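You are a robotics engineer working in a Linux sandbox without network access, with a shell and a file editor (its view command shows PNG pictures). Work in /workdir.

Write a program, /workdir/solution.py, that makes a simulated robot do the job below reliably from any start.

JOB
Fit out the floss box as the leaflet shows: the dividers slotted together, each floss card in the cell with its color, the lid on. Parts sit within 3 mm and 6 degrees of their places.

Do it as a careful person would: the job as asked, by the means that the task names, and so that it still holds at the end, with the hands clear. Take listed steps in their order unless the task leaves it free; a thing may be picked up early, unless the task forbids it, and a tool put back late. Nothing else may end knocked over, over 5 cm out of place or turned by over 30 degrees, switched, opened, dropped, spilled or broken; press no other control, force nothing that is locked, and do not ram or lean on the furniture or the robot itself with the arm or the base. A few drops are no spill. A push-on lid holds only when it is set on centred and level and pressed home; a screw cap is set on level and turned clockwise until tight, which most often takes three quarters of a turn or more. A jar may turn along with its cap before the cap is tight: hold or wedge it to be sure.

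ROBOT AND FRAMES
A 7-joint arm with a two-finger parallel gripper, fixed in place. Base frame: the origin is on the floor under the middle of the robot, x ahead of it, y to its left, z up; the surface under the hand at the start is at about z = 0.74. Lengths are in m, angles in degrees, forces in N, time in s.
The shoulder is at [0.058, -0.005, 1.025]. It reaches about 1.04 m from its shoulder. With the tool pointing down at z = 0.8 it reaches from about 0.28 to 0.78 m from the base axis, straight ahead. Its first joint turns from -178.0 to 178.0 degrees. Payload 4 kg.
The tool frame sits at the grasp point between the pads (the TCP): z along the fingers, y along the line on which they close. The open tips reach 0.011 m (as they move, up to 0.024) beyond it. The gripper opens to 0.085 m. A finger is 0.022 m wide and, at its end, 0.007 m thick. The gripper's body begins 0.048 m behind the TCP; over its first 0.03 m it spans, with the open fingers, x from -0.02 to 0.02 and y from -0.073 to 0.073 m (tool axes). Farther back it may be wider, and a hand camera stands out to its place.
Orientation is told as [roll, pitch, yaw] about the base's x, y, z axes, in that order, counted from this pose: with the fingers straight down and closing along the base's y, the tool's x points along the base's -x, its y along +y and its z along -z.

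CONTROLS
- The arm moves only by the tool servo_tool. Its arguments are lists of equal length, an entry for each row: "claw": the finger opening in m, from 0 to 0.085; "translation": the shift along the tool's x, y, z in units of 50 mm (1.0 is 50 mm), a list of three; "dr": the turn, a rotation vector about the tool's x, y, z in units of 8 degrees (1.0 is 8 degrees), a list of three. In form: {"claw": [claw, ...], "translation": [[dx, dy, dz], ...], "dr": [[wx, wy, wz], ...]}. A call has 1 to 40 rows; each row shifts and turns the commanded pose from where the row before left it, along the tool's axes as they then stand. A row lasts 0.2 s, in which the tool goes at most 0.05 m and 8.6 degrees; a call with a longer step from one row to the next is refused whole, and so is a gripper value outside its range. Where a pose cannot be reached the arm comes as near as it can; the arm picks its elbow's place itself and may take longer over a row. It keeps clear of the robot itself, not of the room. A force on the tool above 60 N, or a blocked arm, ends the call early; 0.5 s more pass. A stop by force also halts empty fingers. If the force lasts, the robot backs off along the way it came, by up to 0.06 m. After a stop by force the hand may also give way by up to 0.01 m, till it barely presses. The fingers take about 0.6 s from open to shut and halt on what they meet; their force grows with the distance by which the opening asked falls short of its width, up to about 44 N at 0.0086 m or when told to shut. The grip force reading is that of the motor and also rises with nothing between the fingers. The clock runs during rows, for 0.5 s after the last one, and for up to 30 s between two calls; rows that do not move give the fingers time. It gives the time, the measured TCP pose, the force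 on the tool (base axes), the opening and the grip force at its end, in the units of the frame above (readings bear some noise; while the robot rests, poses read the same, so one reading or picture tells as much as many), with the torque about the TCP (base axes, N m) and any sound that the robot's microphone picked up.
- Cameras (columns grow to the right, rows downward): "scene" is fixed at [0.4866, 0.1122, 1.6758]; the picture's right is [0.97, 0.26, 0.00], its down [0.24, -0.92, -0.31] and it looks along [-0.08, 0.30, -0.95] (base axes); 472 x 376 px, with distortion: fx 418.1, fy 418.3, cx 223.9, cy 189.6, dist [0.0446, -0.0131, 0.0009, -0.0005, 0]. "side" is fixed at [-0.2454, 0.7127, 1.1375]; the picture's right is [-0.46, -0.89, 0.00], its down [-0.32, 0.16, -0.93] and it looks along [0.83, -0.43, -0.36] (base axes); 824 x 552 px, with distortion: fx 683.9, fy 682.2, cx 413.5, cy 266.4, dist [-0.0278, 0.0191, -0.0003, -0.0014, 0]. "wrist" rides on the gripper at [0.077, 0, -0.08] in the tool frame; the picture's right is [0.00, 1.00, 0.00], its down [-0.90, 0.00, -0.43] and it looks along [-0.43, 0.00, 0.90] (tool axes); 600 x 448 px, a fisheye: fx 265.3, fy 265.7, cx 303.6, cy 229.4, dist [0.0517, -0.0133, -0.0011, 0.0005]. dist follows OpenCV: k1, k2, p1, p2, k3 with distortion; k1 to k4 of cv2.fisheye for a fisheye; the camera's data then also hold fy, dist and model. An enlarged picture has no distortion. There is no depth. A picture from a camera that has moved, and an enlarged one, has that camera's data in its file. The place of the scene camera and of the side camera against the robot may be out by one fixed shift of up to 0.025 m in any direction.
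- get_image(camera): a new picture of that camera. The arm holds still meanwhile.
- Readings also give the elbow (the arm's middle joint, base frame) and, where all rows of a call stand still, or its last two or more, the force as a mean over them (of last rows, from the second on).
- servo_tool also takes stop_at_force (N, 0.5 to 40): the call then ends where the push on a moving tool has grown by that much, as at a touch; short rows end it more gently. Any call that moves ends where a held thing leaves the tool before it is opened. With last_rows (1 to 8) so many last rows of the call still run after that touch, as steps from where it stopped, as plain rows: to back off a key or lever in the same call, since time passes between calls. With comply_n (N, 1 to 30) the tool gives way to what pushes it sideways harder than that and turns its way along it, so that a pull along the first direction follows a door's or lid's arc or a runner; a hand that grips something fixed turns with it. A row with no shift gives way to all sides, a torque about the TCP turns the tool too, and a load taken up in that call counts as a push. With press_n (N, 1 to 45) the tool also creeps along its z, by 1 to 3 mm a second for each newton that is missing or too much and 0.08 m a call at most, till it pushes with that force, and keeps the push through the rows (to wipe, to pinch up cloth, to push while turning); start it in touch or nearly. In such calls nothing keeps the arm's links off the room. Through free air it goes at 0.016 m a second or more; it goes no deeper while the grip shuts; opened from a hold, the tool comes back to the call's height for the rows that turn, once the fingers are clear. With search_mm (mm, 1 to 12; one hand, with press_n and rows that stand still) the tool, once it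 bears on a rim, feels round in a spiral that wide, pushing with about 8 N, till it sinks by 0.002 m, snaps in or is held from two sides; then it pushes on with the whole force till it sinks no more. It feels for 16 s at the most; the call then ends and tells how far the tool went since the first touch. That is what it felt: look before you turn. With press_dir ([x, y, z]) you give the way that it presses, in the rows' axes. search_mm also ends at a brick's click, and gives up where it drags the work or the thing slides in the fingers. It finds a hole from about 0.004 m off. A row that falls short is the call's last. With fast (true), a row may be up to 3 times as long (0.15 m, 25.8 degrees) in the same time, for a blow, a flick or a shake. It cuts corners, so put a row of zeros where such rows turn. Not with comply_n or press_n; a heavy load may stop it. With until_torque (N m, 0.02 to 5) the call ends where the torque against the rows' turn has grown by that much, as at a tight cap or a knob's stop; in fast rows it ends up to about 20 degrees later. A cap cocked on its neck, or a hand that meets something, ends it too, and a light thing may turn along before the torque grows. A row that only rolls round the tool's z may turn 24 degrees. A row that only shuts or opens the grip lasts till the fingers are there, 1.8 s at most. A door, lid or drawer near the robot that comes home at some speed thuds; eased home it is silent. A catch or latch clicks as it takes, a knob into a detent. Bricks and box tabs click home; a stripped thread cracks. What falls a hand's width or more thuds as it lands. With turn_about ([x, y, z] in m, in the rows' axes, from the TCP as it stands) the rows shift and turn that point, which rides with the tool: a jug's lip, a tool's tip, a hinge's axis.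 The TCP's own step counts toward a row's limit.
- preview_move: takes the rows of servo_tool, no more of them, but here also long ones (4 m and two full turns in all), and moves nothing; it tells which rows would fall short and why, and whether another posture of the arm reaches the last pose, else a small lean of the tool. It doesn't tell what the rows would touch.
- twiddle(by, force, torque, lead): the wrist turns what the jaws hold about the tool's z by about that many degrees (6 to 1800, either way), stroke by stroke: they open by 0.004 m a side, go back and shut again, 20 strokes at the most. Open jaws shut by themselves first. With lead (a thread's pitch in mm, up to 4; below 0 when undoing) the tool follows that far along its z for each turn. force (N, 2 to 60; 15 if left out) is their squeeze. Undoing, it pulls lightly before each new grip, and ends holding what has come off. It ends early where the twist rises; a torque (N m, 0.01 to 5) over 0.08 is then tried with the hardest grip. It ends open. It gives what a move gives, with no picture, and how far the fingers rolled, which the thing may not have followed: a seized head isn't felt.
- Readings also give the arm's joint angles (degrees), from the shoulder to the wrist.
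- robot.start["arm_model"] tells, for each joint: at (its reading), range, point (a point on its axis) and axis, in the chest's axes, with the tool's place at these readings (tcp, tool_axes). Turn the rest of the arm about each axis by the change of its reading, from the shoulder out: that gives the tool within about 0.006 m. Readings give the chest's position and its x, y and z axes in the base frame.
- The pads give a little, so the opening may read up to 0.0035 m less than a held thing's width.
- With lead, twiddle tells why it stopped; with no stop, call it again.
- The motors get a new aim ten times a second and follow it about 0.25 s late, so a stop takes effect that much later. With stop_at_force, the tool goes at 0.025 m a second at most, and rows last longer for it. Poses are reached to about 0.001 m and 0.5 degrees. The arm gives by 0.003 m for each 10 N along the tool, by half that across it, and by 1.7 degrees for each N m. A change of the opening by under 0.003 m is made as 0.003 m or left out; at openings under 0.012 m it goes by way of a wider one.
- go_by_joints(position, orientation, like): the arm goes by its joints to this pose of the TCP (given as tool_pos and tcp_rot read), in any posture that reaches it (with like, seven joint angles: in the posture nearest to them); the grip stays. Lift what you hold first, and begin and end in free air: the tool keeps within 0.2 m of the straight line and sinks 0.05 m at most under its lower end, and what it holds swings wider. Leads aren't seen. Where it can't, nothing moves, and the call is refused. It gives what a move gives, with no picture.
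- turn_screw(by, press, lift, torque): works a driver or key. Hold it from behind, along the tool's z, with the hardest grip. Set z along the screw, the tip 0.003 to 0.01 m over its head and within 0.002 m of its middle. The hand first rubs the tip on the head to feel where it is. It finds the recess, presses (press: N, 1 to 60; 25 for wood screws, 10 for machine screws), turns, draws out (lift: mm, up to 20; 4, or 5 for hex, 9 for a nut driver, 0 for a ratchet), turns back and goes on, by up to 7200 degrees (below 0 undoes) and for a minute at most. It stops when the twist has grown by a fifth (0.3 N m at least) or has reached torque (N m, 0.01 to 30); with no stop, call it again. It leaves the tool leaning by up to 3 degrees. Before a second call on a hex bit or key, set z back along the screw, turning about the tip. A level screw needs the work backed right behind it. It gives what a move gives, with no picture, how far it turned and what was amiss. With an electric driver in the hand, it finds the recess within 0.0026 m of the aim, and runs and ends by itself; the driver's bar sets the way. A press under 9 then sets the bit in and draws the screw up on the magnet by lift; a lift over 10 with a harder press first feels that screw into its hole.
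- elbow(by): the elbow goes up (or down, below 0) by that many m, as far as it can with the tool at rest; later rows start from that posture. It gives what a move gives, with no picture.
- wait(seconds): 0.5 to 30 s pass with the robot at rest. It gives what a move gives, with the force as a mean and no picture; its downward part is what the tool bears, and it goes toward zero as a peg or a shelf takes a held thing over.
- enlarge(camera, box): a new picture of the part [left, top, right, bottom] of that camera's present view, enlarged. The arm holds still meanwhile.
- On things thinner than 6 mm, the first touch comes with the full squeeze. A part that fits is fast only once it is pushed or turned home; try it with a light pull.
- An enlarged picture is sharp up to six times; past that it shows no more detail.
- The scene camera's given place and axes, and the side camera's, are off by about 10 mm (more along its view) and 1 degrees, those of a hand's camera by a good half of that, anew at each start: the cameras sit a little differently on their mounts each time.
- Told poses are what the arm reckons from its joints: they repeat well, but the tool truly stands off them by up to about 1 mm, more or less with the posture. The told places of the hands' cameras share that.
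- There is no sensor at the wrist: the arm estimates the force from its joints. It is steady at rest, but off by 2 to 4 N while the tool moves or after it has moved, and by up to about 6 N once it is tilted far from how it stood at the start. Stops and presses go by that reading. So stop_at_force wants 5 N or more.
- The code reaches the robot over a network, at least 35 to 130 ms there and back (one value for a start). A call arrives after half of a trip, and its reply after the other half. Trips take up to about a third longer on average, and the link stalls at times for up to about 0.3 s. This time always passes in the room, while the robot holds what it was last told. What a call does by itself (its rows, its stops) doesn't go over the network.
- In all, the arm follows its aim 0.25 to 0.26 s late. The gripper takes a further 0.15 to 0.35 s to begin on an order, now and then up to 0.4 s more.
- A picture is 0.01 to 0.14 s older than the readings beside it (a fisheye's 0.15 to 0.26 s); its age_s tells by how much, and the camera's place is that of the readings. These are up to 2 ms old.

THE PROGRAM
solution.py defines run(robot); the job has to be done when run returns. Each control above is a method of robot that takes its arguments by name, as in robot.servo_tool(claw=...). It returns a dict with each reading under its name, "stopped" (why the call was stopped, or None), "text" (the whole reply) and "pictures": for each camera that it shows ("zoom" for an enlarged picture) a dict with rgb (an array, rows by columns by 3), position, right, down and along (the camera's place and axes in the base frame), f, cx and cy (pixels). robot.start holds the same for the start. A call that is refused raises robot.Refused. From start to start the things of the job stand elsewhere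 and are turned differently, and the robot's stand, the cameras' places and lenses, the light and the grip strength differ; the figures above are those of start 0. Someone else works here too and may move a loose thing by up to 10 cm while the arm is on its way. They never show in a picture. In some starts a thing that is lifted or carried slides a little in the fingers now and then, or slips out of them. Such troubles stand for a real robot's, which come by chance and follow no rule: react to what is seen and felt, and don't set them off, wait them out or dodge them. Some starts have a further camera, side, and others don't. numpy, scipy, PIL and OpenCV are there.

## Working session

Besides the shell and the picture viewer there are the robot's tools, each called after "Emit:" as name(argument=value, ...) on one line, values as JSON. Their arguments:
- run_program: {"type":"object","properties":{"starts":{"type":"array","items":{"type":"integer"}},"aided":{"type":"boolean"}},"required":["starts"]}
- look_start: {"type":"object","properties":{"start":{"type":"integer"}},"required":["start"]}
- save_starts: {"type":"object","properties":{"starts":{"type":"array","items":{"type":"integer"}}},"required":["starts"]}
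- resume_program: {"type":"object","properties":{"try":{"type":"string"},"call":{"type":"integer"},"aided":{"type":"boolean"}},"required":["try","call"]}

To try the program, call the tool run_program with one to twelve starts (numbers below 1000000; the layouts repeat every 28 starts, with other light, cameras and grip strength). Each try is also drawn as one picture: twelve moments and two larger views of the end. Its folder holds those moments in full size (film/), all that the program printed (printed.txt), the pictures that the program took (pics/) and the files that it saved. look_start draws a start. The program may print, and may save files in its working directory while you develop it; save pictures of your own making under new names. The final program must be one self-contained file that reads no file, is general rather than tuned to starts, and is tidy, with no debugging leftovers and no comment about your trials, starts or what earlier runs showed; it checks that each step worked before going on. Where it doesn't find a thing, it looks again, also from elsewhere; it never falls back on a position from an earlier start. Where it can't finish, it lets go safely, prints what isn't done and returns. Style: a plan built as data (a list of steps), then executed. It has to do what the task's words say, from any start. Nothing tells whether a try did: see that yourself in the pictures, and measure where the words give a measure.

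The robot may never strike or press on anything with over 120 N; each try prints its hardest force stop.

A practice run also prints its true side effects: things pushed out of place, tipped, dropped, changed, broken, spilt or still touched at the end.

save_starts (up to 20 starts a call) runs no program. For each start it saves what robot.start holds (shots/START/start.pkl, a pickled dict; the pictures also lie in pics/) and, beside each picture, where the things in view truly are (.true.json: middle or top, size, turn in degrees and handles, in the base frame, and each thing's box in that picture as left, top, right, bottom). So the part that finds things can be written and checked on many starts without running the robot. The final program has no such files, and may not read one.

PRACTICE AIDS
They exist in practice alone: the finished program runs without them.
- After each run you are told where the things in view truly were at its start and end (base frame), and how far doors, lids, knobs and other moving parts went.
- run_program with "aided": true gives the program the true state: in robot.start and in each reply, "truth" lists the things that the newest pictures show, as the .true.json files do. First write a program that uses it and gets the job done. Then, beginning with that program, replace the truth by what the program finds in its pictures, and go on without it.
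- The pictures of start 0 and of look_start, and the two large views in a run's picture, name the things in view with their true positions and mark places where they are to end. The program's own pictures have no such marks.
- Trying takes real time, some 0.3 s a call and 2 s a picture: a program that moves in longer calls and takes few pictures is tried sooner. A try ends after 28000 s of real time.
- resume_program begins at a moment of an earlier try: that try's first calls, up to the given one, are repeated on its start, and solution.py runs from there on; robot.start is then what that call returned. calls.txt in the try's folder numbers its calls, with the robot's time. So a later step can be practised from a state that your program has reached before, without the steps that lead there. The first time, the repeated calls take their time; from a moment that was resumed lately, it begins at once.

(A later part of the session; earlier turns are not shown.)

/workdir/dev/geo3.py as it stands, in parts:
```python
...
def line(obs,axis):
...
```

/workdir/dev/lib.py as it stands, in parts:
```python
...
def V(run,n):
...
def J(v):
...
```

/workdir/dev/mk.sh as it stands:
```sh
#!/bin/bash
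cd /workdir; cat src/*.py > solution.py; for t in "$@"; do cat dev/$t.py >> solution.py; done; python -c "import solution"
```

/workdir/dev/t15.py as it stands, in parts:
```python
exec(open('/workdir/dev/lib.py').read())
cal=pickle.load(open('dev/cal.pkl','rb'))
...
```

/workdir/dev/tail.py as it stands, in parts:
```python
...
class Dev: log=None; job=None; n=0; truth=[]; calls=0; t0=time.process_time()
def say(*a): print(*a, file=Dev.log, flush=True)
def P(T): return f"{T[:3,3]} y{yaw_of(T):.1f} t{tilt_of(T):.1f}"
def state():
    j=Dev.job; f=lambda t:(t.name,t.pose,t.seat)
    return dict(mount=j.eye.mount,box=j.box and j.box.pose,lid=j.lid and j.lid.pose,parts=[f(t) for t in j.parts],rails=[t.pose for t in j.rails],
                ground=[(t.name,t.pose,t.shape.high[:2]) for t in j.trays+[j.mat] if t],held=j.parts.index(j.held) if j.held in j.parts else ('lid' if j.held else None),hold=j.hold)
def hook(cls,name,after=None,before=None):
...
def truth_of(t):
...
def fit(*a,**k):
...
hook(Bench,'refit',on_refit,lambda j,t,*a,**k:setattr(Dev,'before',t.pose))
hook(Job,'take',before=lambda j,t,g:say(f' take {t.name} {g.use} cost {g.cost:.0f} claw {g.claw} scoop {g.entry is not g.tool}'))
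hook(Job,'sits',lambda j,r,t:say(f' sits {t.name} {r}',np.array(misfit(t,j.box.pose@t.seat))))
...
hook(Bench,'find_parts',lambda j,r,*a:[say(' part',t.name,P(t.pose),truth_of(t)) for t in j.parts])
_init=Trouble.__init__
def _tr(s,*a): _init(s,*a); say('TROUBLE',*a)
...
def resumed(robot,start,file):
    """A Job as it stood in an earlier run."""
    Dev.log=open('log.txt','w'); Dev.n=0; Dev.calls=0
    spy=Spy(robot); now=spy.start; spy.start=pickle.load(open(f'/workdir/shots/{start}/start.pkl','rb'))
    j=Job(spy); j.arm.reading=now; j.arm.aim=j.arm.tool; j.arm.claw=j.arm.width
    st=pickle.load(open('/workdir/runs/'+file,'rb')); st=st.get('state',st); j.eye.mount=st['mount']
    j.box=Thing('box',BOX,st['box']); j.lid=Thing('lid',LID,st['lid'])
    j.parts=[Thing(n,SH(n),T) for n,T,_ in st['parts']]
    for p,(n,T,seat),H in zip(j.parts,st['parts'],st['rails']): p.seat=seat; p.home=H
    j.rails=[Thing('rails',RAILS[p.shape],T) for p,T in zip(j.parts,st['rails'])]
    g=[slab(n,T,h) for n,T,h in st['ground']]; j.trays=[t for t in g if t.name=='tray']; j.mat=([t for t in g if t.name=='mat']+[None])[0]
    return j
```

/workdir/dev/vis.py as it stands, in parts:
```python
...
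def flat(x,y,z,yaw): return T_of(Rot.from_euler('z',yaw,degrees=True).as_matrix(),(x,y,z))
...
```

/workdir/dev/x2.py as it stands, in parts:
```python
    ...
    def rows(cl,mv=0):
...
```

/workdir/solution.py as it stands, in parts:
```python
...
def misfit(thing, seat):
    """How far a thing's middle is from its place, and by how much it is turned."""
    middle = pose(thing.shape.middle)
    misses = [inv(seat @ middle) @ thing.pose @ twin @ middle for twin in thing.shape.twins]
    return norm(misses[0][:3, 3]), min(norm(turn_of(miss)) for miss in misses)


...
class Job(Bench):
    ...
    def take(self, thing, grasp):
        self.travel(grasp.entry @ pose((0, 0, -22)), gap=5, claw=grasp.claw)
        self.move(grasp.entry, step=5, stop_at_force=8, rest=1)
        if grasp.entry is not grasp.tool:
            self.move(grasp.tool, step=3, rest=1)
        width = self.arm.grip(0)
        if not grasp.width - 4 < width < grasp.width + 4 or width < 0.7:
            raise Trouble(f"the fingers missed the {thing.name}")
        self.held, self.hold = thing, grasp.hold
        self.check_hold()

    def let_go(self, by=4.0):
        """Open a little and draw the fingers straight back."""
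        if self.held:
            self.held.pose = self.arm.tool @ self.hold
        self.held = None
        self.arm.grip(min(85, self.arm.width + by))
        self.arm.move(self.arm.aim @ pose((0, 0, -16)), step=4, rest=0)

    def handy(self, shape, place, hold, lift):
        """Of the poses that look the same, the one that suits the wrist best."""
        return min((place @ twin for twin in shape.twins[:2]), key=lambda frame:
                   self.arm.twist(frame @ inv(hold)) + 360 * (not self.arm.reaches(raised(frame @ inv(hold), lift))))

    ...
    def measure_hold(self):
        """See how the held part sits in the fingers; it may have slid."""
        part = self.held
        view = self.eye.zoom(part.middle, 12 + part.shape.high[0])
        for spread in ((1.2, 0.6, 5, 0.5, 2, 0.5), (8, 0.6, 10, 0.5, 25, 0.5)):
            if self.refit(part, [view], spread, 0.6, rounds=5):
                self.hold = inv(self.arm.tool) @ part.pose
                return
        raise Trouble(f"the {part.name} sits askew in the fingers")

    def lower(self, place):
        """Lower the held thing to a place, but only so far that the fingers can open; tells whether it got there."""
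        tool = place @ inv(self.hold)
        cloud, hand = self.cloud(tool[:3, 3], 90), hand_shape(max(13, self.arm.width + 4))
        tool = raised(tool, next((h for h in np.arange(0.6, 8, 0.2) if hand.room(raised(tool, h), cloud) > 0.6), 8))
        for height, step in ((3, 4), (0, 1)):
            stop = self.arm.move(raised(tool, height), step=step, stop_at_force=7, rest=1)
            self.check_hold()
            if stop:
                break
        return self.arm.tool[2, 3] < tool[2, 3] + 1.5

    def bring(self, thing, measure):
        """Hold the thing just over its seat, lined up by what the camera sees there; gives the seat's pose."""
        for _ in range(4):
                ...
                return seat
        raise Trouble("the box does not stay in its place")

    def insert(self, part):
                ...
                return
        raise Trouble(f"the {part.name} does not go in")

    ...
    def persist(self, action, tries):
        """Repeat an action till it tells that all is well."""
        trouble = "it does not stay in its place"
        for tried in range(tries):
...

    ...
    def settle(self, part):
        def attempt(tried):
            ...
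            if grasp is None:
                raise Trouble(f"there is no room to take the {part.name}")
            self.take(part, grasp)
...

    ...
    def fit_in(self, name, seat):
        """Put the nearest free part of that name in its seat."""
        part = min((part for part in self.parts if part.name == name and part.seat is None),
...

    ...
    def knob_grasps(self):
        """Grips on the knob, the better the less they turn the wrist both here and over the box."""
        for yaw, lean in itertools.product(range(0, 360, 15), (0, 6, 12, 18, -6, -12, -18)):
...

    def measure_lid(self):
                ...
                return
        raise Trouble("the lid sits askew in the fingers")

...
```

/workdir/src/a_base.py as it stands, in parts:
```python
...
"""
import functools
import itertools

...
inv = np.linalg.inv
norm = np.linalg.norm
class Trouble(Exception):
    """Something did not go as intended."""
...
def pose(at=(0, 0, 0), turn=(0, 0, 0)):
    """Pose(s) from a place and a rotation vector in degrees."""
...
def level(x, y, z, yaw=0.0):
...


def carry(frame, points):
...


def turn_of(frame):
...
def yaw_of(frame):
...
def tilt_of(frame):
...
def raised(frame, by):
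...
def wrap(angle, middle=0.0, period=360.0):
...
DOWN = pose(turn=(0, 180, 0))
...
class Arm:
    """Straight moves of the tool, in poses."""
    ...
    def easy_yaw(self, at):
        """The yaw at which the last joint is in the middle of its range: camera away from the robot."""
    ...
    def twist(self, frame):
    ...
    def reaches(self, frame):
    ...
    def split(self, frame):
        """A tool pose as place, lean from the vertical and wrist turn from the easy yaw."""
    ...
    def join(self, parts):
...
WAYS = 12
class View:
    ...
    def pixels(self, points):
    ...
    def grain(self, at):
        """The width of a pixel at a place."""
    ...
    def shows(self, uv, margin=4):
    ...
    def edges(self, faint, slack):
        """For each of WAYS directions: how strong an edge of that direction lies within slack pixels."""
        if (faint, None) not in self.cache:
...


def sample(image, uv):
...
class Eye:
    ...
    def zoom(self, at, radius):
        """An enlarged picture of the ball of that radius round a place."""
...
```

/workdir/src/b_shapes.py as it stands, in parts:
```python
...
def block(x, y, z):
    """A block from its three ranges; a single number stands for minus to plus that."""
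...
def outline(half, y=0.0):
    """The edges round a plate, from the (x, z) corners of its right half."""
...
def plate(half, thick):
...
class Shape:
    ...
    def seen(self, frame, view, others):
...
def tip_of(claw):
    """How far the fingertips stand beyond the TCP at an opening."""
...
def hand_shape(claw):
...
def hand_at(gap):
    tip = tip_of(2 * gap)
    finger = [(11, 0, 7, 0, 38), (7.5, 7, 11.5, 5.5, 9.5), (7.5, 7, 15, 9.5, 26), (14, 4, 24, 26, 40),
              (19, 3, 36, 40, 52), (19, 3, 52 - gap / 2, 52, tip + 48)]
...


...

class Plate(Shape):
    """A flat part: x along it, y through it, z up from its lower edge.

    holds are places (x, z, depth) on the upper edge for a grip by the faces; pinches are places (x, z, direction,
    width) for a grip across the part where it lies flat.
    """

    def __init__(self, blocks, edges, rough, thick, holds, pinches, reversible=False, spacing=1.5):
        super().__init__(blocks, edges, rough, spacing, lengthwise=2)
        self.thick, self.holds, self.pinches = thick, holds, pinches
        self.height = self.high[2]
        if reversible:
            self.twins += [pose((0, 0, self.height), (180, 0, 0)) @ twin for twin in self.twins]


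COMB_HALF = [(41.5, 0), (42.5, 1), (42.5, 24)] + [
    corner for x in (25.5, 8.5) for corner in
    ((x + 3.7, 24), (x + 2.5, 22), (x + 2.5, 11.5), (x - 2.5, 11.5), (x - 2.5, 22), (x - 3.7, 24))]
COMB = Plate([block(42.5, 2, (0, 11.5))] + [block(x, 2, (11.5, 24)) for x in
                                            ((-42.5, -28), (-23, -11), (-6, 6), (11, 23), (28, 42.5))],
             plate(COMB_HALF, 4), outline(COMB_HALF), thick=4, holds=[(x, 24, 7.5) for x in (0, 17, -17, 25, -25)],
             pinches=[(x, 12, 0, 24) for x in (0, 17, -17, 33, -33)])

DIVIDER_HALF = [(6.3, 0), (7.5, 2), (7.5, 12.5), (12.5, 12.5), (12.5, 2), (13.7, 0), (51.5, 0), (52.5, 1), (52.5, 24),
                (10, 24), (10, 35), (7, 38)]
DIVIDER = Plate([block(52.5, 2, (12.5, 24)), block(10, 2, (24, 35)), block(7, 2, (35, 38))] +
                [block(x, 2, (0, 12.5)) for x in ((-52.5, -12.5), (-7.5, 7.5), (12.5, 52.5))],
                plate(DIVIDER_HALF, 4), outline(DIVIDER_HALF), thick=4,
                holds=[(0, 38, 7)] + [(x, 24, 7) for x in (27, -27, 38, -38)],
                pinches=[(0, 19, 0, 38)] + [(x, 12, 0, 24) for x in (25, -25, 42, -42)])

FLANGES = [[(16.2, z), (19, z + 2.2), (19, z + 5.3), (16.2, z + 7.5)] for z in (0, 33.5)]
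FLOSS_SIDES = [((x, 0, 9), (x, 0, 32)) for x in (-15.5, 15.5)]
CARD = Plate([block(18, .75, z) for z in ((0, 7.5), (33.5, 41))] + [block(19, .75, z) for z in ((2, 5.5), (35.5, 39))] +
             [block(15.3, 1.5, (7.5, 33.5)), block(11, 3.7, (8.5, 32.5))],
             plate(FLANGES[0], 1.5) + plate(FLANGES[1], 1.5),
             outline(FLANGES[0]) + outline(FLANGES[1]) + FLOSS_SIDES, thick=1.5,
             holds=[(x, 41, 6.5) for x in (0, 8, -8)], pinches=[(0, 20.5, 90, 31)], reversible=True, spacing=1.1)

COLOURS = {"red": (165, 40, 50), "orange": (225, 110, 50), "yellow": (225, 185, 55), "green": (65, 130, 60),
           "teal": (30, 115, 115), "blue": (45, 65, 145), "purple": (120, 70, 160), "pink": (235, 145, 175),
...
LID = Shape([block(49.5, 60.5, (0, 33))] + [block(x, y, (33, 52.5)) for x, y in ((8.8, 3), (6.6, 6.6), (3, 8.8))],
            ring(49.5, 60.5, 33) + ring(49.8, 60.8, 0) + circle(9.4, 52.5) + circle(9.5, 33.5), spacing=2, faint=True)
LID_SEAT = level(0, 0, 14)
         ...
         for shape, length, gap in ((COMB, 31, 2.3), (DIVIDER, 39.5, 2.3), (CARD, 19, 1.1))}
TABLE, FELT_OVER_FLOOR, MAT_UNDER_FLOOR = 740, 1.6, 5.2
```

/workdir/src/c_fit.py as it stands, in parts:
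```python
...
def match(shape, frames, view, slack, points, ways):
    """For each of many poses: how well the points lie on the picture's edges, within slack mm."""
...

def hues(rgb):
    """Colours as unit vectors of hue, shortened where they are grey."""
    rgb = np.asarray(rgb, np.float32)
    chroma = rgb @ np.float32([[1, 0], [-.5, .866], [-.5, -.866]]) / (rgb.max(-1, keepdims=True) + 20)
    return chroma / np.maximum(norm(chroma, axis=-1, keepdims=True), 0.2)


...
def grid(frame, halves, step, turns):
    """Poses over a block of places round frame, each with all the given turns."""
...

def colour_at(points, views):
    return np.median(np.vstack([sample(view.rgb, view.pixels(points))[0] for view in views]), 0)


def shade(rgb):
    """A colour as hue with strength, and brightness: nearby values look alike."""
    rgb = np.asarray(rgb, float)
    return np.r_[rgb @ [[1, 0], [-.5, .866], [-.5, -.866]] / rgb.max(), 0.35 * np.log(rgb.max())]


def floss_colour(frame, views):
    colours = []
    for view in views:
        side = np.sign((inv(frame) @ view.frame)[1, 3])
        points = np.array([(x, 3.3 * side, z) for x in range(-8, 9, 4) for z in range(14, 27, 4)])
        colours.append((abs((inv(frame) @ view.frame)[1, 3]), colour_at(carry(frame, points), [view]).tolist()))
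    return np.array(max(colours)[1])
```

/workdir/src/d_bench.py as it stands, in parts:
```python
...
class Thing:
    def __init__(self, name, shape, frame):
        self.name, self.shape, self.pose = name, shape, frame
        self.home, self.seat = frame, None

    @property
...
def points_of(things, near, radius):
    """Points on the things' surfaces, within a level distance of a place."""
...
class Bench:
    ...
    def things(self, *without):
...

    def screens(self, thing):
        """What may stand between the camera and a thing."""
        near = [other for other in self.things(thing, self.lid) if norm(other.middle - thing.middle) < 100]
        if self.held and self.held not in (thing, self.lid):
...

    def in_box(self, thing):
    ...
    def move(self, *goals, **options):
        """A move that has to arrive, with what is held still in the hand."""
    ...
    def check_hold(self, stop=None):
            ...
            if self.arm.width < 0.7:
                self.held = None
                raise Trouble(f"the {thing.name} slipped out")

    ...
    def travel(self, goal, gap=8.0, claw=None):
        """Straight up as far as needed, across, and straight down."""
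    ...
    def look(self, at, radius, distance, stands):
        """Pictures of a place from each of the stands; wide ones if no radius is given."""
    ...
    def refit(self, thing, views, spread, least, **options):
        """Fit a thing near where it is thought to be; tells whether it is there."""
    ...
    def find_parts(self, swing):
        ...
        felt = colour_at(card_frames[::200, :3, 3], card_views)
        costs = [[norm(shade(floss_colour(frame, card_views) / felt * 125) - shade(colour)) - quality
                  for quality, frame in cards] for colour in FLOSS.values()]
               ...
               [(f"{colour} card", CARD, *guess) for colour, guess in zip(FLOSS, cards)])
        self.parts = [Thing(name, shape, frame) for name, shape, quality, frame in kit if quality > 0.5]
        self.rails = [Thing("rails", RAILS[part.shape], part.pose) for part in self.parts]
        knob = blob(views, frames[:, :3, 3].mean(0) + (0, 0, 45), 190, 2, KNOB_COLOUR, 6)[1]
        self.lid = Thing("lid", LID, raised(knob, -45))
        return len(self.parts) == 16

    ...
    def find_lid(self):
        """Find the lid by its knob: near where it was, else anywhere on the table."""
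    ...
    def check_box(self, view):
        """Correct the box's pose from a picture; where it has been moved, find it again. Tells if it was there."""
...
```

```bash
cd /workdir && python - <<'E'
def sub(f,a,b):
    s=open(f).read(); assert s.count(a)==1,(f,a,s.count(a)); open(f,'w').write(s.replace(a,b))
f='src/b_shapes.py'
sub(f,"(7.5, 7, 11.5, 5.5, 9.5)","(7.5, 7, 11.5, 6, 9.5)")
s=open(f).read()
a=s.index('class Plate(Shape):'); b=s.index('COLOURS = {')
s=s[:a]+'''class Plate(Shape):
    """A flat part: x along it, y through it, z up from its lower edge.

    faces are points (x, z) in its own colour and, if any, in white. holds and spare_holds are places (x, z, direction,
    depth) for a grip by the faces, at the upper edge and at the others. pinches are places (x, z, direction, width)
    for a grip across the part where it lies flat.
    """

    def __init__(self, blocks, edges, rough, thick, faces, holds, spare_holds, pinches, reversible=False, spacing=1.5):
        super().__init__(blocks, edges, rough, spacing, lengthwise=2)
        self.thick, self.holds, self.spare_holds, self.pinches = thick, holds, spare_holds, pinches
        self.faces = [np.array([(x, 0, z) for x, z in face], float) for face in faces]
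        self.height = self.high[2]
        if reversible:
            self.twins += [pose((0, 0, self.height), (180, 0, 0)) @ twin for twin in self.twins]


COMB_HALF = [(41.5, 0), (42.5, 1), (42.5, 24)] + [
    corner for x in (25.5, 8.5) for corner in
    ((x + 3.7, 24), (x + 2.5, 22), (x + 2.5, 11.5), (x - 2.5, 11.5), (x - 2.5, 22), (x - 3.7, 24))]
COMB = Plate([block(42.5, 2, (0, 11.5))] + [block(x, 2, (11.5, 24)) for x in
                                            ((-42.5, -28), (-23, -11), (-6, 6), (11, 23), (28, 42.5))],
             plate(COMB_HALF, 4), outline(COMB_HALF), thick=4,
             faces=[itertools.product((-35, -17, 0, 17, 35), (5, 19))],
             holds=[(x, 24, 0, 7.5) for x in (0, 17, -17, 25, -25)],
             spare_holds=[(x, 0, 180, 9) for x in (0, 25, -25)] + [(42.5 * s, 12, 90 * s, 12) for s in (1, -1)],
             pinches=[(x, 12, 0, 24) for x in (0, 17, -17, 33, -33)])

DIVIDER_HALF = [(6.3, 0), (7.5, 2), (7.5, 12.5), (12.5, 12.5), (12.5, 2), (13.7, 0), (51.5, 0), (52.5, 1), (52.5, 24),
                (10, 24), (10, 35), (7, 38)]
DIVIDER = Plate([block(52.5, 2, (12.5, 24)), block(10, 2, (24, 35)), block(7, 2, (35, 38))] +
                [block(x, 2, (0, 12.5)) for x in ((-52.5, -12.5), (-7.5, 7.5), (12.5, 52.5))],
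                plate(DIVIDER_HALF, 4), outline(DIVIDER_HALF), thick=4,
                faces=[[*itertools.product((-46, -24, 0, 24, 46), (6, 18)), (0, 32)]],
                holds=[(0, 38, 0, 7)] + [(x, 24, 0, 7) for x in (27, -27, 38, -38)],
                spare_holds=[(x, 0, 180, 9) for x in (0, 30, -30)] + [(52.5 * s, 12, 90 * s, 12) for s in (1, -1)],
                pinches=[(0, 19, 0, 38)] + [(x, 12, 0, 24) for x in (25, -25, 42, -42)])

FLANGES = [[(16.2, z), (19, z + 2.2), (19, z + 5.3), (16.2, z + 7.5)] for z in (0, 33.5)]
FLOSS_SIDES = [((x, 0, 9), (x, 0, 32)) for x in (-15.5, 15.5)]
CARD = Plate([block(18, .75, z) for z in ((0, 7.5), (33.5, 41))] + [block(19, .75, z) for z in ((2, 5.5), (35.5, 39))] +
             [block(15.3, 1.5, (7.5, 33.5)), block(11, 3.7, (8.5, 32.5))],
             plate(FLANGES[0], 1.5) + plate(FLANGES[1], 1.5),
             outline(FLANGES[0]) + outline(FLANGES[1]) + FLOSS_SIDES, thick=1.5,
             faces=[itertools.product((-9, 0, 9), (13, 20.5, 28)), itertools.product((-14, -6, 6, 14), (3, 38))],
             holds=[(x, 41, 0, 6) for x in (0, 8, -8)], spare_holds=[(19, z, 90, 7) for z in (-4, 45)],
             pinches=[(0, 20.5, 90, 31)], reversible=True, spacing=1.1)

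'''+s[b:]
open(f,'w').write(s)

f='src/c_fit.py'
s=open(f).read()
s=s[:s.index('def colour_at')]+'''def colour_at(points, views):
    return np.median(np.vstack([sample(view.rgb, view.pixels(points))[0] for view in views]), 0)


def face_colour(shape, frame, views):
    """The colour of a plate in the view that faces it best."""
    return colour_at(carry(frame, shape.faces[0]), [max(views, key=lambda view: abs((inv(frame) @ view.frame)[1, 3]))])


def shade(rgb):
    """A colour as hue with strength, and brightness: nearby values look alike."""
    rgb = np.asarray(rgb, np.float32)
    peak = rgb.max(-1, keepdims=True) + 1
    return np.concatenate([rgb @ CHROMA / peak, 0.35 * np.log(peak)], -1)


def likeness(view, colour):
    """For each pixel: how much it looks like a colour, in more or less light (0 to 255)."""
    off = (shade(cv2.blur(view.rgb, (5, 5))) - shade(colour)) * (1, 1, 0.6)
    return np.uint8(255 * np.exp(-(off ** 2).sum(-1) / (0.12 + 0.25 * norm(shade(colour)[:2])) ** 2))


# ---------------------------------------------------------------- searching for a part that lies anyhow

VOXEL = 2.5


def way_of(view, points, ways):
    """Which of the WAYS directions edges have in a picture."""
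    along = view.pixels(points + ways) - view.pixels(points)
    return np.round(np.arctan2(along[..., 0], -along[..., 1]) * (WAYS / np.pi)).astype(int) % WAYS


def in_sight(view, points, cloud):
    """Which points are in the picture and not behind the cloud."""
    cell = VOXEL / view.grain(points.reshape(-1, 3).mean(0))
    size = (np.array(view.rgb.shape[1::-1]) / cell).astype(int) + 2

    def cells(places):
        u, v = np.moveaxis(np.clip(view.pixels(places) / cell + 1, 0, size).astype(int), -1, 0)
        return (u, v), norm(places - view.frame[:3, 3], axis=-1)

    nearest = np.full(size + 1, np.inf)
    np.minimum.at(nearest, *cells(cloud))
    index, distance = cells(points)
    return view.shows(view.pixels(points)) & (distance < nearest[index] + 2 * VOXEL)


def without_edges(view, things, cloud):
    """A copy of a view in which the edges of known things are wiped out."""
    maps = view.edges(False, None).copy()
    for thing in things:
        points, ways = carry(thing.pose, thing.shape.points), thing.shape.ways @ thing.pose[:3, :3].T
        keep = thing.shape.seen(thing.pose, view, ()) & in_sight(view, points, cloud)
        ends = np.round(view.pixels(points[keep, None] + ways[keep, None] * [[-1.5], [1.5]])).astype(int).tolist()
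        for (a, b), way in zip(ends, way_of(view, points[keep], ways[keep])):
            for k in (-1, 0, 1):
                cv2.line(maps[(way + k) % WAYS], a, b, 0, round(1.8 / view.grain(points[0])) + 1)
    view = copy.copy(view)
    view.cache = {(False, None): maps}
    return view


def attitudes(shape):
    """Turns that cover all ways in which a plate can lie."""
    step, roll = np.degrees(5.5 / (shape.high - shape.middle)[[0, 2]])
    angles = [(yaw, pitch, turn) for pitch in np.arange(0, 90 + step / 2, step)
              for yaw in np.arange(0, 360 if pitch else 180, step / max(np.cos(np.radians(pitch)), 0.1))
              for turn in np.arange(0, 360, 90 / round(90 / roll))]
    return pose(turn=Rotation.from_euler("ZYX", angles, degrees=True).as_rotvec(degrees=True))


def scan(part, views, floor, cloud):
    """For each attitude the place over floor at which most of the part's edges and colours show: (score, pose)."""
    shape, ticks = part.shape, VOXEL * np.arange(-50, 51)
    places = np.stack(np.meshgrid(VOXEL * np.arange(44), ticks, ticks, indexing="ij")[::-1], -1).reshape(-1, 3) + floor
    strides = len(ticks) ** np.arange(3)
    pad, span = 24 * strides[2], 28 * strides[2]
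    volumes = []
    for view in views:
        maps = np.concatenate([view.edges(False, round(VOXEL / view.grain(floor))),
                               [likeness(view, colour) for colour in part.colours]])
        shown = in_sight(view, places, cloud)
        u, v = np.where(shown[:, None], view.pixels(places) + 0.5, 0).astype(int).T
        volumes.append(np.pad(np.where(shown, maps[:, v, u], 50) // 4, ((0, 0), (pad, pad))))

    @functools.lru_cache(200)
    def evidence(layers):
        return sum(volume[layer].astype(np.uint16) for volume, layer in zip(volumes, layers))

    turns = attitudes(shape)
    points = np.vstack([shape.rough[0], *shape.faces])
    offsets = pad + np.round(carry(turns, points - shape.middle) / VOXEL).astype(int) @ strides
    ways = np.stack([way_of(view, floor, carry(turns, shape.rough[1])) for view in views], -1).tolist()
    paints = [[WAYS + k] * len(views) for k, face in enumerate(shape.faces) for _ in face]
    for turn, starts, layers in zip(turns, offsets, ways):
        score = np.zeros(span, np.uint16)
        for start, layer in zip(starts, layers + paints):
            score += evidence(tuple(layer))[start:start + span]
        best = score.argmax()
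        yield score[best] / (64 * len(views) * len(points)), pose(places[best]) @ turn @ pose(-shape.middle)


def unlike(shape, guesses, count):
    """The best guesses (score, pose) that differ from each other."""
    probes = shape.middle + (shape.high - shape.middle) * [(-1, 0, 0), (1, 0, 0), (0, 0, 1)]
    kept, taken = [], np.full((1, 3, 3), np.inf)
    for score, frame in sorted(guesses, key=lambda guess: -guess[0]):
        if len(kept) < count and norm(taken - carry(frame, probes), axis=2).max(1).min() > 8:
            kept.append((score, frame))
            taken = np.concatenate([taken, carry(frame @ np.array(shape.twins), probes)])
    return kept


def support(part, frame, views, others, cloud):
    """How well the views bear out a pose, by edges and by colours (0 to 1)."""
    shape, edges, paints = part.shape, [], []
    for view in views:
        keep = shape.seen(frame, view, others)
        edges.append((match(shape, frame[None], view, 0.5, shape.points[keep], shape.ways[keep])[0], keep.sum()))
        for face, colour in zip(shape.faces, part.colours):
            points = carry(frame, face)
            shown = in_sight(view, points, cloud)
            paints.append((sample(likeness(view, colour), view.pixels(points))[0][shown].sum() / 255, shown.sum()))
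    (edges, many), (paints, some) = np.sum(edges, 0), np.sum(paints, 0)
    return edges / (many + 30), paints / (some + 1)
'''
s=s.replace('''    chroma = rgb @ np.float32([[1, 0], [-.5, .866], [-.5, -.866]]) / (rgb''','''    chroma = rgb @ CHROMA / (rgb''')
s=s.replace('''def hues(rgb):''','''CHROMA = np.float32([[1, 0], [-.5, .866], [-.5, -.866]])


def hues(rgb):''')
open(f,'w').write(s)
sub('src/a_base.py','import functools\n','import copy\nimport functools\n')
sub('src/a_base.py','''        """For each of WAYS directions: how strong an edge of that direction lies within slack pixels."""''','''        """For each of WAYS directions: how strong an edge of that direction lies within slack pixels, if any."""''')

f='src/d_bench.py'
sub(f,'''    def __init__(self, name, shape, frame):
        self.name, self.shape, self.pose = name, shape, frame
        self.home, self.seat = frame, None
''','''    def __init__(self, name, shape, frame, colours=()):
        self.name, self.shape, self.pose, self.colours = name, shape, frame, colours
        self.seat, self.astray = None, False
''')
sub(f,'''        self.lid = Thing("lid", LID, raised(knob, -45))
''','''        self.lid = Thing("lid", LID, raised(knob, -45))
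''')
sub(f,"shade(floss_colour(frame, card_views) / felt * 125)","shade(face_colour(CARD, frame, card_views) / felt * 125)")
sub(f,'''        self.parts = [Thing(name, shape, frame) for name, shape, quality, frame in kit if quality > 0.5]
''','''        white = face_colour(COMB, combs[0][1], views)
        self.parts = [Thing(name, shape, frame, [face_colour(shape, frame, card_views if shape is CARD else views), white])
                      for name, shape, quality, frame in kit if quality > 0.5]
''')
sub(f,'''                self.held = None
                raise Trouble''','''                self.held, thing.astray = None, True
                raise Trouble''')
open(f,'a').write('''
    def glance(self, thing):
        """A picture from over an upright part, along its length."""
        turn = wrap(yaw_of(thing.pose) - self.arm.easy_yaw(thing.middle), period=180)
        radius = 80 if self.in_box(thing) else 30 + thing.shape.high[0] / 2
        return self.look(thing.middle, radius, 170, [dict(lean=0, turn=turn, ahead=2)])[0]

    def search(self, part, spot, turn):
        """Look for a part round a spot, however it lies there; tells whether it is found."""
        floor = np.r_[spot[:2], self.box.pose[2, 3] - TABLE_UNDER_FLOOR]
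        stands = [dict(lean=13 + 29 * np.cos(a), swing=29 * np.sin(a)) for a in np.radians(turn + np.array([120, 0, 240]))]
        views = self.look(floor + (0, 0, 25), 115, 250, stands)
        if norm(self.box.middle - floor) < 110:
            self.refit(self.box, views, (4, 4, 0, 0, 0, 3), 0.5)
        known = [thing for thing in self.things(part, self.lid) if norm(thing.middle - floor) < 210]
        cloud = self.cloud(floor, 210, part, self.lid)
        views = [without_edges(view, known, cloud) for view in views]
        guesses = []
        for _, frame in unlike(part.shape, scan(part, views, floor, cloud), 20):
            others = self.screens(Thing(part.name, part.shape, frame), part)
            frame, _ = fit(part.shape, frame, views, (3, 3, 3, 10, 6, 6), others)
            guesses.append((support(part, frame, views, others, cloud), frame))
        (edges, paint), frame = max(guesses, key=lambda guess: guess[0][0] + 0.3 * guess[0][1])
        self.found = guesses
        if edges > 0.25 and paint > 0.3:
            part.pose, part.astray = frame, False
        return not part.astray

    def locate(self, part):
        """Bring a part's pose up to date."""
        if not part.astray and abs(part.pose[2, 2]) > 0.93:
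            inside = self.in_box(part)
            view = self.glance(part)
            if inside and not self.check_box(view):
                view = self.glance(part)
            if self.refit(part, [view], (3, 3, 0.3, 8, 0.3, 3), 0.55):
                return
        part.astray = True
        round_about = [part.middle + level(0, 0, 0, bearing)[:3, 0] * 110 for bearing in range(0, 360, 60)]
        for k, spot in enumerate([part.middle] * 2 + round_about):
            if self.search(part, spot, 50 * (k % 2)):
                return
        raise Trouble(f"the {part.name} is not to be seen")
''')
sub(f,'''    def screens(self, thing):
        """What may stand between the camera and a thing."""
        near = [other for other in self.things(thing, self.lid) if''','''    def screens(self, thing, *without):
        """What may stand between the camera and a thing."""
        near = [other for other in self.things(thing, self.lid, *without) if''')
sub('src/b_shapes.py',"TABLE, FELT_OVER_FLOOR, MAT_UNDER_FLOOR = 740, 1.6, 5.2","TABLE, FELT_OVER_FLOOR, MAT_UNDER_FLOOR, TABLE_UNDER_FLOOR = 740, 1.6, 5.2, 8.4")
E
cat > src/e_job.py <<'E'


# ---------------------------------------------------------------- ways to take hold

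LEANS = (0, 6, -6, 12, -12, 20, -20)
STEEPEST = 50


class Grasp:
    """The hand enters at one pose, open by one of claws, and shuts at another; the thing then has the pose hold in it.

    The fingertips may rest on something by graze.
    """

    def __init__(self, cost, tool, hold, width, claws, entry=None, graze=0.0):
        self.cost, self.tool, self.hold, self.width, self.claws, self.graze = cost, tool, hold, width, claws, graze
        self.entry = tool if entry is None else entry
        self.claw = claws[0]


def lowest(shape, frame):
    return carry(frame, shape.corners)[:, 2].min()


def face_grasps(shape, frame, holds):
    """Grips by the faces at an edge. The hand may stand more upright than the part: a finger then raises it first."""
    middle = carry(frame, shape.middle[None])[0]
    for twin, (rank, (x, z, direction, depth)), lean in itertools.product(shape.twins, enumerate(holds), LEANS):
        part, edge = frame @ twin, pose((x, 0, z), (0, direction + lean, 0)) @ DOWN
        aligned = part @ edge
        slope = np.degrees(np.arctan2(aligned[2, 1], -aligned[2, 2]))
        rolls = [] if abs(slope) > 105 else [np.clip(slope, -STEEPEST, STEEPEST)] + [0] * int(3 < abs(slope) < 25)
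        for roll in rolls:
            after = pose(middle, aligned[:3, 0] * (slope - roll)) @ pose(-middle) @ part
            after = raised(after, lowest(shape, part) - lowest(shape, after))
            back, side = (aligned - after @ edge)[:3, 3], (after @ edge)[:3, 1] * np.sign(slope)
            for less in (0, 1.3, 2.6):
                grip = edge @ pose((0, 0, depth - less - 8 * abs(np.sin(np.radians(lean))) - tip_of(shape.thick)))
                cost, tool = 8 * rank + abs(lean) + 4 * less, after @ grip
                if roll == slope:
                    yield Grasp(cost, tool, inv(grip), shape.thick, (16, 12, shape.thick + 5))
                elif roll == 0:
                    for aside in (0, 1.5, 3, 4.5):
                        yield Grasp(cost + aside, tool, inv(grip), shape.thick, (16, 13, 10), pose(back + aside * side) @ tool)
                else:
                    yield Grasp(cost + 30, tool, inv(grip), shape.thick, (20,), pose(back + 5 * side) @ tool)


def top_grasps(shape, frame):
    return face_grasps(shape, frame, shape.holds)


def spare_grasps(shape, frame):
    return face_grasps(shape, frame, shape.spare_holds)


def pinch_grasps(shape, frame):
    """Grips across a part from over one of its faces."""
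    for twin, (rank, (x, z, direction, width)), turn, lean in itertools.product(
            shape.twins[:2], enumerate(shape.pinches), (0, 180), (0, 12, -12, 25, -25)):
        lift = 11 * abs(np.sin(np.radians(lean)))
        grip = (pose((x, lift - shape.high[1], z), (-90, 0, 0)) @ level(0, 0, 0, direction + turn) @
                pose(turn=(0, lean, 0)) @ DOWN @ pose((0, 0, -tip_of(width))))
        yield Grasp(8 * rank + abs(lean), frame @ twin @ grip, inv(grip), width, (width + 16, width + 11, width + 6), graze=3)


def misfit(thing, seat):
    """How far a thing's middle is from its place, and by how much it is turned."""
    middle = pose(thing.shape.middle)
    misses = [inv(seat @ middle) @ thing.pose @ twin @ middle for twin in thing.shape.twins]
    return norm(misses[0][:3, 3]), min(norm(turn_of(miss)) for miss in misses)


# ---------------------------------------------------------------- the work

class Job(Bench):
    def within_reach(self, tool):
        return (180 - tilt_of(tool) < STEEPEST + 6 and self.arm.twist(tool) < 150 and
                self.arm.reaches(tool) and self.arm.reaches(raised(tool, 55)))

    def room(self, tool, claw, cloud):
        """How far the hand stays from the points and from the table."""
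        hand = hand_shape(claw)
        return min(hand.room(tool, cloud), lowest(hand, tool) - self.box.pose[2, 3] + TABLE_UNDER_FLOOR)

    def choose(self, thing, grasps, tried=0):
        """The cheapest grasp that the arm reaches, the roomier the better; later tries vary the choice."""
        others, own = self.cloud(thing.middle, 130, thing), carry(thing.pose, thing.shape.skin)
        grasps = [grasp for grasp in grasps if self.within_reach(grasp.tool)]
        for grasp, luck in zip(grasps, np.random.default_rng(tried).random(len(grasps))):
            grasp.cost += self.arm.twist(grasp.tool) / 30 + 8 * min(tried, 3) * luck
        best = None
        for grasp in sorted(grasps, key=lambda grasp: grasp.cost):
            if best and best.cost <= grasp.cost:
                break
            entry, tool = (frame @ pose((0, 0, -grasp.graze)) for frame in (grasp.entry, grasp.tool))
            if self.room(tool, grasp.width, others) > 0.3:
                room, grasp.claw = max((min(self.room(entry, claw, others), self.room(tool, claw, others),
                                            self.room(grasp.entry, claw, own), 2.2), claw) for claw in grasp.claws)
                grasp.cost += 20 * (2.2 - room)
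                if room > 0.3 and not (best and best.cost <= grasp.cost):
                    best = grasp
        return best

    def take(self, thing, grasp):
        self.travel(grasp.entry @ pose((0, 0, -22)), gap=5, claw=grasp.claw)
        self.move(grasp.entry, step=5, stop_at_force=8, rest=1)
        if grasp.entry is not grasp.tool:
            self.move(grasp.tool, step=3, rest=1)
        width = self.arm.grip(0)
        if not max(0.7, grasp.width - 5) < width < grasp.width + 4:
            raise Trouble(f"the fingers missed the {thing.name}")
        self.held, self.hold = thing, grasp.hold
        self.check_hold()

    def let_go(self, by=4.0):
        """Open a little and draw the fingers straight back."""
        if self.held:
            self.held.pose = self.arm.tool @ self.hold
        self.held = None
        self.arm.grip(min(85, self.arm.width + by))
        self.arm.move(self.arm.aim @ pose((0, 0, -16)), step=4, rest=0)

    def measure_hold(self):
        """See how the held part sits in the fingers; it may have slid."""
        part = self.held
        view = self.eye.zoom(part.middle, 12 + part.shape.high[0])
        for spread in ((1.2, 0.6, 5, 0.5, 2, 0.5), (8, 0.6, 10, 0.5, 25, 0.5)):
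            if self.refit(part, [view], spread, 0.6, rounds=5):
                self.hold = inv(self.arm.tool) @ part.pose
                return
        raise Trouble(f"the {part.name} sits askew in the fingers")

    def lower(self, place):
        """Lower the held thing to a place, but only so far that the fingers can open; tells whether it got there."""
        tool = place @ inv(self.hold)
        cloud = self.cloud(tool[:3, 3], 90)
        claw = max(13, self.arm.width + 4)
        tool = raised(tool, next((h for h in np.arange(0.6, 8, 0.2) if self.room(raised(tool, h), claw, cloud) > 0.5), 8))
        for height, step in ((3, 4), (0, 1)):
            stop = self.arm.move(raised(tool, height), step=step, stop_at_force=7, rest=1)
            self.check_hold()
            if stop:
                break
        return self.arm.tool[2, 3] < tool[2, 3] + 1.5

    def handy(self, shape, place, hold, lift):
        """Of the poses that look the same, the one that suits the wrist best."""
        return min((place @ twin for twin in shape.twins[:2]), key=lambda frame:
                   self.arm.twist(frame @ inv(hold)) + 360 * (not self.arm.reaches(raised(frame @ inv(hold), lift))))

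    def bring(self, thing, measure):
        """Hold the thing just over its seat, lined up by what the camera sees there; gives the seat's pose."""
        for _ in range(4):
            lift = self.cloud(self.box.middle, 70)[:, 2].max() + 6 - (self.box.pose @ thing.seat)[2, 3]
            seat = self.handy(thing.shape, self.box.pose @ thing.seat, self.hold, lift)
            self.travel(raised(seat, lift) @ inv(self.hold), gap=5)
            before = self.box.pose
            if self.check_box(self.eye.zoom(self.box.middle, 85)):
                measure()
                seat = self.box.pose @ inv(before) @ seat
                self.move(raised(seat, lift) @ inv(self.hold), step=10, rest=1)
                return seat
        raise Trouble("the box does not stay in its place")

    # ---- what can be done with a part in the hand

    def insert(self, part):
        """Put it in its seat; one that is nearly there already is only set straight."""
        shift, turn = misfit(part, self.box.pose @ part.seat)
        for k in range(4):
            if k == 0 and shift < 4 and turn < 15:
                seat = min((self.box.pose @ part.seat @ twin for twin in part.shape.twins),
                           key=lambda frame: norm(turn_of(inv(frame) @ part.pose)))
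            else:
                seat = self.bring(part, self.measure_hold)
            if self.lower(seat):
                self.let_go()
                part.pose = seat
                return
        raise Trouble(f"the {part.name} does not go in")

    def shelve(self, part):
        """Lay it on the lid with its upper edge standing out, so that a finger gets under it."""
        shape, cloud, options = part.shape, self.cloud(self.lid.middle, 200), []
        for (k, half), twin, along in itertools.product(enumerate(LID.high[[1, 0, 1, 0]]), shape.twins, (0, 18, -18)):
            place = (self.lid.pose @ level(0, 0, 33, 90 * k) @
                     pose((along, half + 7.5 - shape.height, shape.high[1]), (-90, 0, 0)) @ twin)
            tool = place @ inv(self.hold)
            if self.within_reach(tool) and self.room(raised(tool, 3), self.arm.width + 8, cloud) > 2:
                grasp = self.choose(Thing(part.name, shape, place), top_grasps(shape, place))
                if grasp:
                    options.append((grasp.cost + abs(along) + self.arm.twist(tool) / 30, place))
        if not options:
            raise Trouble(f"there is no room for the {part.name} on the lid")
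        place = min(options, key=lambda option: option[0])[1]
        self.travel(raised(place, 15) @ inv(self.hold))
        self.lower(place)
        self.let_go(8)

    def lay_down(self, thing):
        """Put it down on a free stretch of felt, as flat as the hand allows."""
        spots = np.vstack([grid(tray.pose, (*(tray.shape.high[:2] - 50), 0), 10, [np.eye(4)])[:, :3, 3] for tray in self.trays])
        free = cdist(spots[:, :2], points_of(self.things(), self.box.middle, 600)[::7, :2]).min(1)
        order = np.argsort(norm(spots - self.arm.tool[:3, 3], axis=1) / 20 + norm(spots[:, :2], axis=1) / 20 - np.minimum(free, 70))
        rolls = (STEEPEST, -STEEPEST) if self.arm.width < 10 else (0,)
        for spot, turn, roll in itertools.product(spots[order], (0, 45, -45, 90, -90), rolls):
            tool = level(0, 0, 0, self.arm.easy_yaw(spot) + turn) @ pose(turn=(roll, 0, 0)) @ DOWN
            tool[:3, 3] = spot - carry(tool @ self.hold, thing.shape.middle[None])[0]
            tool = raised(tool, spot[2] - lowest(thing.shape, tool @ self.hold))
            cloud = self.cloud(spot, 160)
            if (self.within_reach(tool) and self.room(raised(tool, 5), self.arm.width + 12, cloud) > 3 and
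                    thing.shape.room(raised(tool @ self.hold, 5), cloud) > 3):
                self.travel(raised(tool, 15))
                self.lower(tool @ self.hold)
                self.let_go(12)
                thing.astray = True
                return
        raise Trouble(f"there is no room to put the {thing.name} down")

    def drag(self, part, tried):
        raise Trouble(f"there is no room to take the {part.name}")

    # ---- the steps

    def sits(self, thing):
        shift, turn = misfit(thing, self.box.pose @ thing.seat)
        return shift < 2.0 and turn < 4

    def persist(self, action, tries):
        """Repeat an action till it tells that all is well."""
        trouble = "it does not stay in its place"
        for tried in range(tries):
            try:
                if action(tried):
                    return
            except Trouble as setback:
                trouble = setback
                self.free_hand()
        raise Trouble(trouble)

    def free_hand(self):
        """Put down what is held; else open the fingers and draw them back."""
        try:
            if self.held:
                return self.lay_down(self.held)
        except Trouble as trouble:
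            print(f"Letting go: {trouble}.")
        self.let_go(8)

    def settle(self, part):
        """Work a part into its seat from however it stands or lies; tells whether it was there already."""
        used = []

        def attempt(tried):
            self.locate(part)
            if self.sits(part):
                return True
            for grasps, use in ((top_grasps, self.insert), (pinch_grasps, self.shelve), (spare_grasps, self.lay_down)):
                grasp = used[-3:] != [use] * 3 and self.choose(part, grasps(part.shape, part.pose), used.count(use))
                if grasp:
                    used.append(use)
                    if use == self.shelve:
                        self.find_lid()
                    self.take(part, grasp)
                    use(part)
                    return False
            used.append(self.drag)
            self.drag(part, tried)
            return False

        self.persist(attempt, 8)
        return not used

    def fit_in(self, name, seat):
        """Put the nearest free part of that name in its seat."""
        part = min((part for part in self.parts if part.name == name and part.seat is None),
                   key=lambda part: norm(part.middle - self.box.middle))
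        part.seat = seat
        self.settle(part)

    def look_over(self):
        self.persist(lambda tried: all([self.settle(part) for part in self.parts]), 4)

    def knob_grasps(self):
        """Grips on the knob, the better the less they turn the wrist both here and over the box."""
        for yaw, lean in itertools.product(range(0, 360, 15), (0, 6, 12, 18, -6, -12, -18)):
            grip = level(0, 0, 40, yaw) @ pose(turn=(0, lean, 0)) @ DOWN @ pose((0, 0, -tip_of(19)))
            seat = self.handy(LID, self.box.pose @ LID_SEAT, inv(grip), 40)
            yield Grasp(abs(lean) + self.arm.twist(seat @ grip) / 40, self.lid.pose @ grip, inv(grip), 19, (36,))

    def measure_lid(self):
        view = self.eye.zoom(self.lid.middle, 90)
        for spread in ((1.5, 1.5, 3, 1.5, 1.5, 2), (4, 4, 6, 10, 10, 20)):
            if self.refit(self.lid, [view], spread, 0.45, rounds=5):
                self.hold = inv(self.arm.tool) @ self.lid.pose
                return
        raise Trouble("the lid sits askew in the fingers")

    def put_lid_on(self):
        self.lid.seat = LID_SEAT
        self.find_lid()
        self.take(self.lid, self.choose(self.lid, self.knob_grasps()))
        for _ in range(3):
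            seat = self.bring(self.lid, self.measure_lid)
            if self.lower(raised(seat, 4)):
                self.arm.move(raised(seat, -4) @ inv(self.hold), step=1, stop_at_force=14)
                break
        self.let_go(14)
        self.find_lid()
        self.sits(self.lid)
        for part in self.parts[6:]:
            self.refit(part, [self.glance(part)], (3, 3, 0.3, 8, 0.3, 3), 0.5)

    def stand_clear(self):
        self.travel(raised(self.arm.aim, 60))
E
python - <<'E'
def sub(f,a,b):
    s=open(f).read(); assert s.count(a)==1,(f,a,s.count(a)); open(f,'w').write(s.replace(a,b))
f='/workdir/dev/tail.py'
sub(f,"f=lambda t:(t.name,t.pose,t.seat)","f=lambda t:(t.name,t.pose,t.seat)")
sub(f,"return dict(mount=j.eye.mount,","return dict(colours=[t.colours for t in j.parts],astray=[t.astray for t in j.parts],mount=j.eye.mount,")
sub(f,"{t.name} {g.use} cost","{t.name} w{g.width} lean {180-tilt_of(g.tool):.0f} cost")
sub(f,"p.seat=seat; p.home=H","p.seat=seat\n    for p,c,a in zip(j.parts,st.get('colours',[]),st.get('astray',[])): p.colours=c; p.astray=a")
sub(f,"_init=Trouble.__init__","""def on_search(j,r,t,spot,*a):
    g=sorted(j.found,key=lambda g:-g[0][0]-.3*g[0][1])
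    say(f' search {t.name} {j.parts.index(t)} v{Dev.n} at {spot[:2]} {r}',' '.join(f'{e:.2f}/{p:.2f}' for (e,p),_ in g[:4]),P(g[0][1]),truth_of(Thing(t.name,t.shape,g[0][1])),f'cpu {time.process_time()-Dev.t0:.0f}')
hook(Bench,'search',on_search)
for nm in ('shelve','lay_down','drag'): hook(Job,nm,before=lambda j,t,*a,nm=nm:say(f' {nm} {t.name} call {Dev.calls}'))
_init=Trouble.__init__""")
f='/workdir/dev/lib.py'
sub(f,"p.seat=seat\n","p.seat=seat\n    for p,c,a in zip(j.parts,st.get('colours',[]),st.get('astray',[])): p.colours=c; p.astray=a\n")
E
cat > dev/t1.py <<'E'
exec(open('/workdir/dev/lib.py').read())
v=V('019_start7',49); j=J(v); p=j.parts[7]
p.pose,q=fit(CARD,p.pose,[v],(3,3,.3,8,.3,3),j.screens(p)); print(q,tilt_of(p.pose))
t=time.time(); g=j.choose(p,top_grasps(CARD,p.pose)); print(time.time()-t,g.cost,g.claw,180-tilt_of(g.tool),(inv(j.box.pose)@g.entry)[:3,3],(inv(j.box.pose)@g.tool)[:3,3],(inv(j.box.pose)@p.pose@pose((0,0,41)))[:3,3])
p=j.parts[8]; t=time.time(); g=j.choose(p,top_grasps(CARD,p.pose)); print(time.time()-t,g.cost,g.claw,g.hold[:3,3])
for p in (j.parts[0],j.parts[2],j.parts[9]):
    p.pose=level(620,250,750.1+p.shape.high[1],20)@pose(turn=(90,0,0))
    for G in (top_grasps,pinch_grasps,spare_grasps):
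        t=time.time(); g=j.choose(p,G(p.shape,p.pose)); print(p.name,G.__name__,round(time.time()-t,2),g and (g.cost,g.claw,j.arm.split(g.tool),lowest(hand_shape(g.width),g.tool)))
    p.pose=j.lid.pose@level(0,0,33,90)@pose((0,49.5+7.5-p.shape.height,p.shape.high[1]),(-90,0,0))
    for k in range(4):
        p.pose=j.lid.pose@level(0,0,33,90*k)@pose((0,LID.high[1-k%2]+7.5-p.shape.height,p.shape.high[1]),(-90,0,0))
        t=time.time(); g=j.choose(p,top_grasps(p.shape,p.pose)); print(' shelf',k,round(time.time()-t,2),g and (g.cost,g.claw,j.arm.split(g.tool),(g.entry-g.tool)[:3,3]))
    p.pose=level(0,0,0)
E
python dev/t1.py
```

```text
0.7204442620277405 9.138839884237717
5.8935089111328125 36.09479970971003 10 0.004892079188095977 [-19.75  32.12  59.81] [-19.49  32.12  60.21] [-22.75  32.12  40.75]
0.04127144813537598 0.4622981287588857 16 [ 0.    0.   58.77]
comb strip top_grasps 1.23 None
comb strip pinch_grasps 0.1 (np.float64(16.112886100567888), 40, array([608.13, 232.91, 773.77,  -0.  ,   0.  ,   0.  ,  -3.39]), np.float64(750.1))
comb strip spare_grasps 0.97 None
 shelf 0 0.05 (np.float64(30.601794037487952), 20, array([650.77, 304.17, 811.8 , -34.98, -35.72,  -0.  ,  18.05]), array([  0.29,  -0.29, -10.79]))
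 shelf 1 0.05 (np.float64(32.125196145500446), 20, array([659.79, 201.93, 811.17,  36.14, -34.56,   0.  , -63.76]), array([  0.24,   0.33, -11.13]))
 shelf 2 0.03 None
 shelf 3 0.03 None
tab divider top_grasps 1.4 None
tab divider pinch_grasps 0.12 (np.float64(16.114412290517286), 40, array([600.61, 230.17, 773.77,  -0.  ,   0.  ,   0.  ,  -3.43]), np.float64(750.1))
tab divider spare_grasps 0.98 None
 shelf 0 0.05 (np.float64(30.605198030842896), 20, array([651.66, 303.29, 820.92, -34.98, -35.72,  -0.  ,  18.16]), array([ -0.88,   0.86, -19.59]))
 shelf 1 0.05 (np.float64(32.12669687770234), 20, array([660.72, 202.78, 820.49,  36.14, -34.56,   0.  , -63.8 ]), array([ -0.95,  -0.8 , -20.13]))
 shelf 2 0.03 None
 shelf 3 0.03 None
green card top_grasps 1.4 None
green card pinch_grasps 0.09 None
green card spare_grasps 1.35 None
 shelf 0 0.05 (np.float64(30.604343371019823), 20, array([651.44, 303.51, 822.55, -34.98, -35.72,  -0.  ,  18.13]), array([ -1.13,   1.11, -18.94]))
 shelf 1 0.05 (np.float64(32.12611850074494), 20, array([660.52, 202.5 , 822.14,  36.14, -34.56,   0.  , -63.78]), array([ -1.2 ,  -1.04, -19.5 ]))
 shelf 2 1.13 None
 shelf 3 1.06 None
```

```bash
cd /workdir && cat > dev/drop.py <<'E'
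# harness: lets go of parts on their way to the box
class Drop: on=False; done=set(); rng=None; which=lambda j,t:True
def _flag(j,t,*a):
    if id(t) not in Drop.done and Drop.which(j,t): Drop.on=True; Drop.done.add(id(t))
hook(Job,'bring',before=_flag)
_move=Arm.move
def move(a,*goals,**k):
    if not (Drop.on and goals): return _move(a,*goals,**k)
    Drop.on=False
    if Drop.rng is None: Drop.rng=np.random.default_rng(SEED+int(abs(a.robot.start['tool_pos'][0])*1e4))
    sh,tu=a.rows(a.aim,goals,k.get('step',35.0)); n=len(sh); r=int(Drop.rng.integers(1,n)); m=min(n,r+3,40)
    a.reading=a.robot.servo_tool(claw=[0]*r+[(a.width+12)/1000]*(m-r),translation=sh[:m],dr=tu[:m]); a.aim=a.tool
    say(f'  DROP at row {r} of {n} call {Dev.calls}',a.tool[:3,3]); a.claw=0; _move(a,rest=1); return 'dropped'
Arm.move=move
SEED=0
E
dev/mk.sh tail drop
```

```text
(no output)
```

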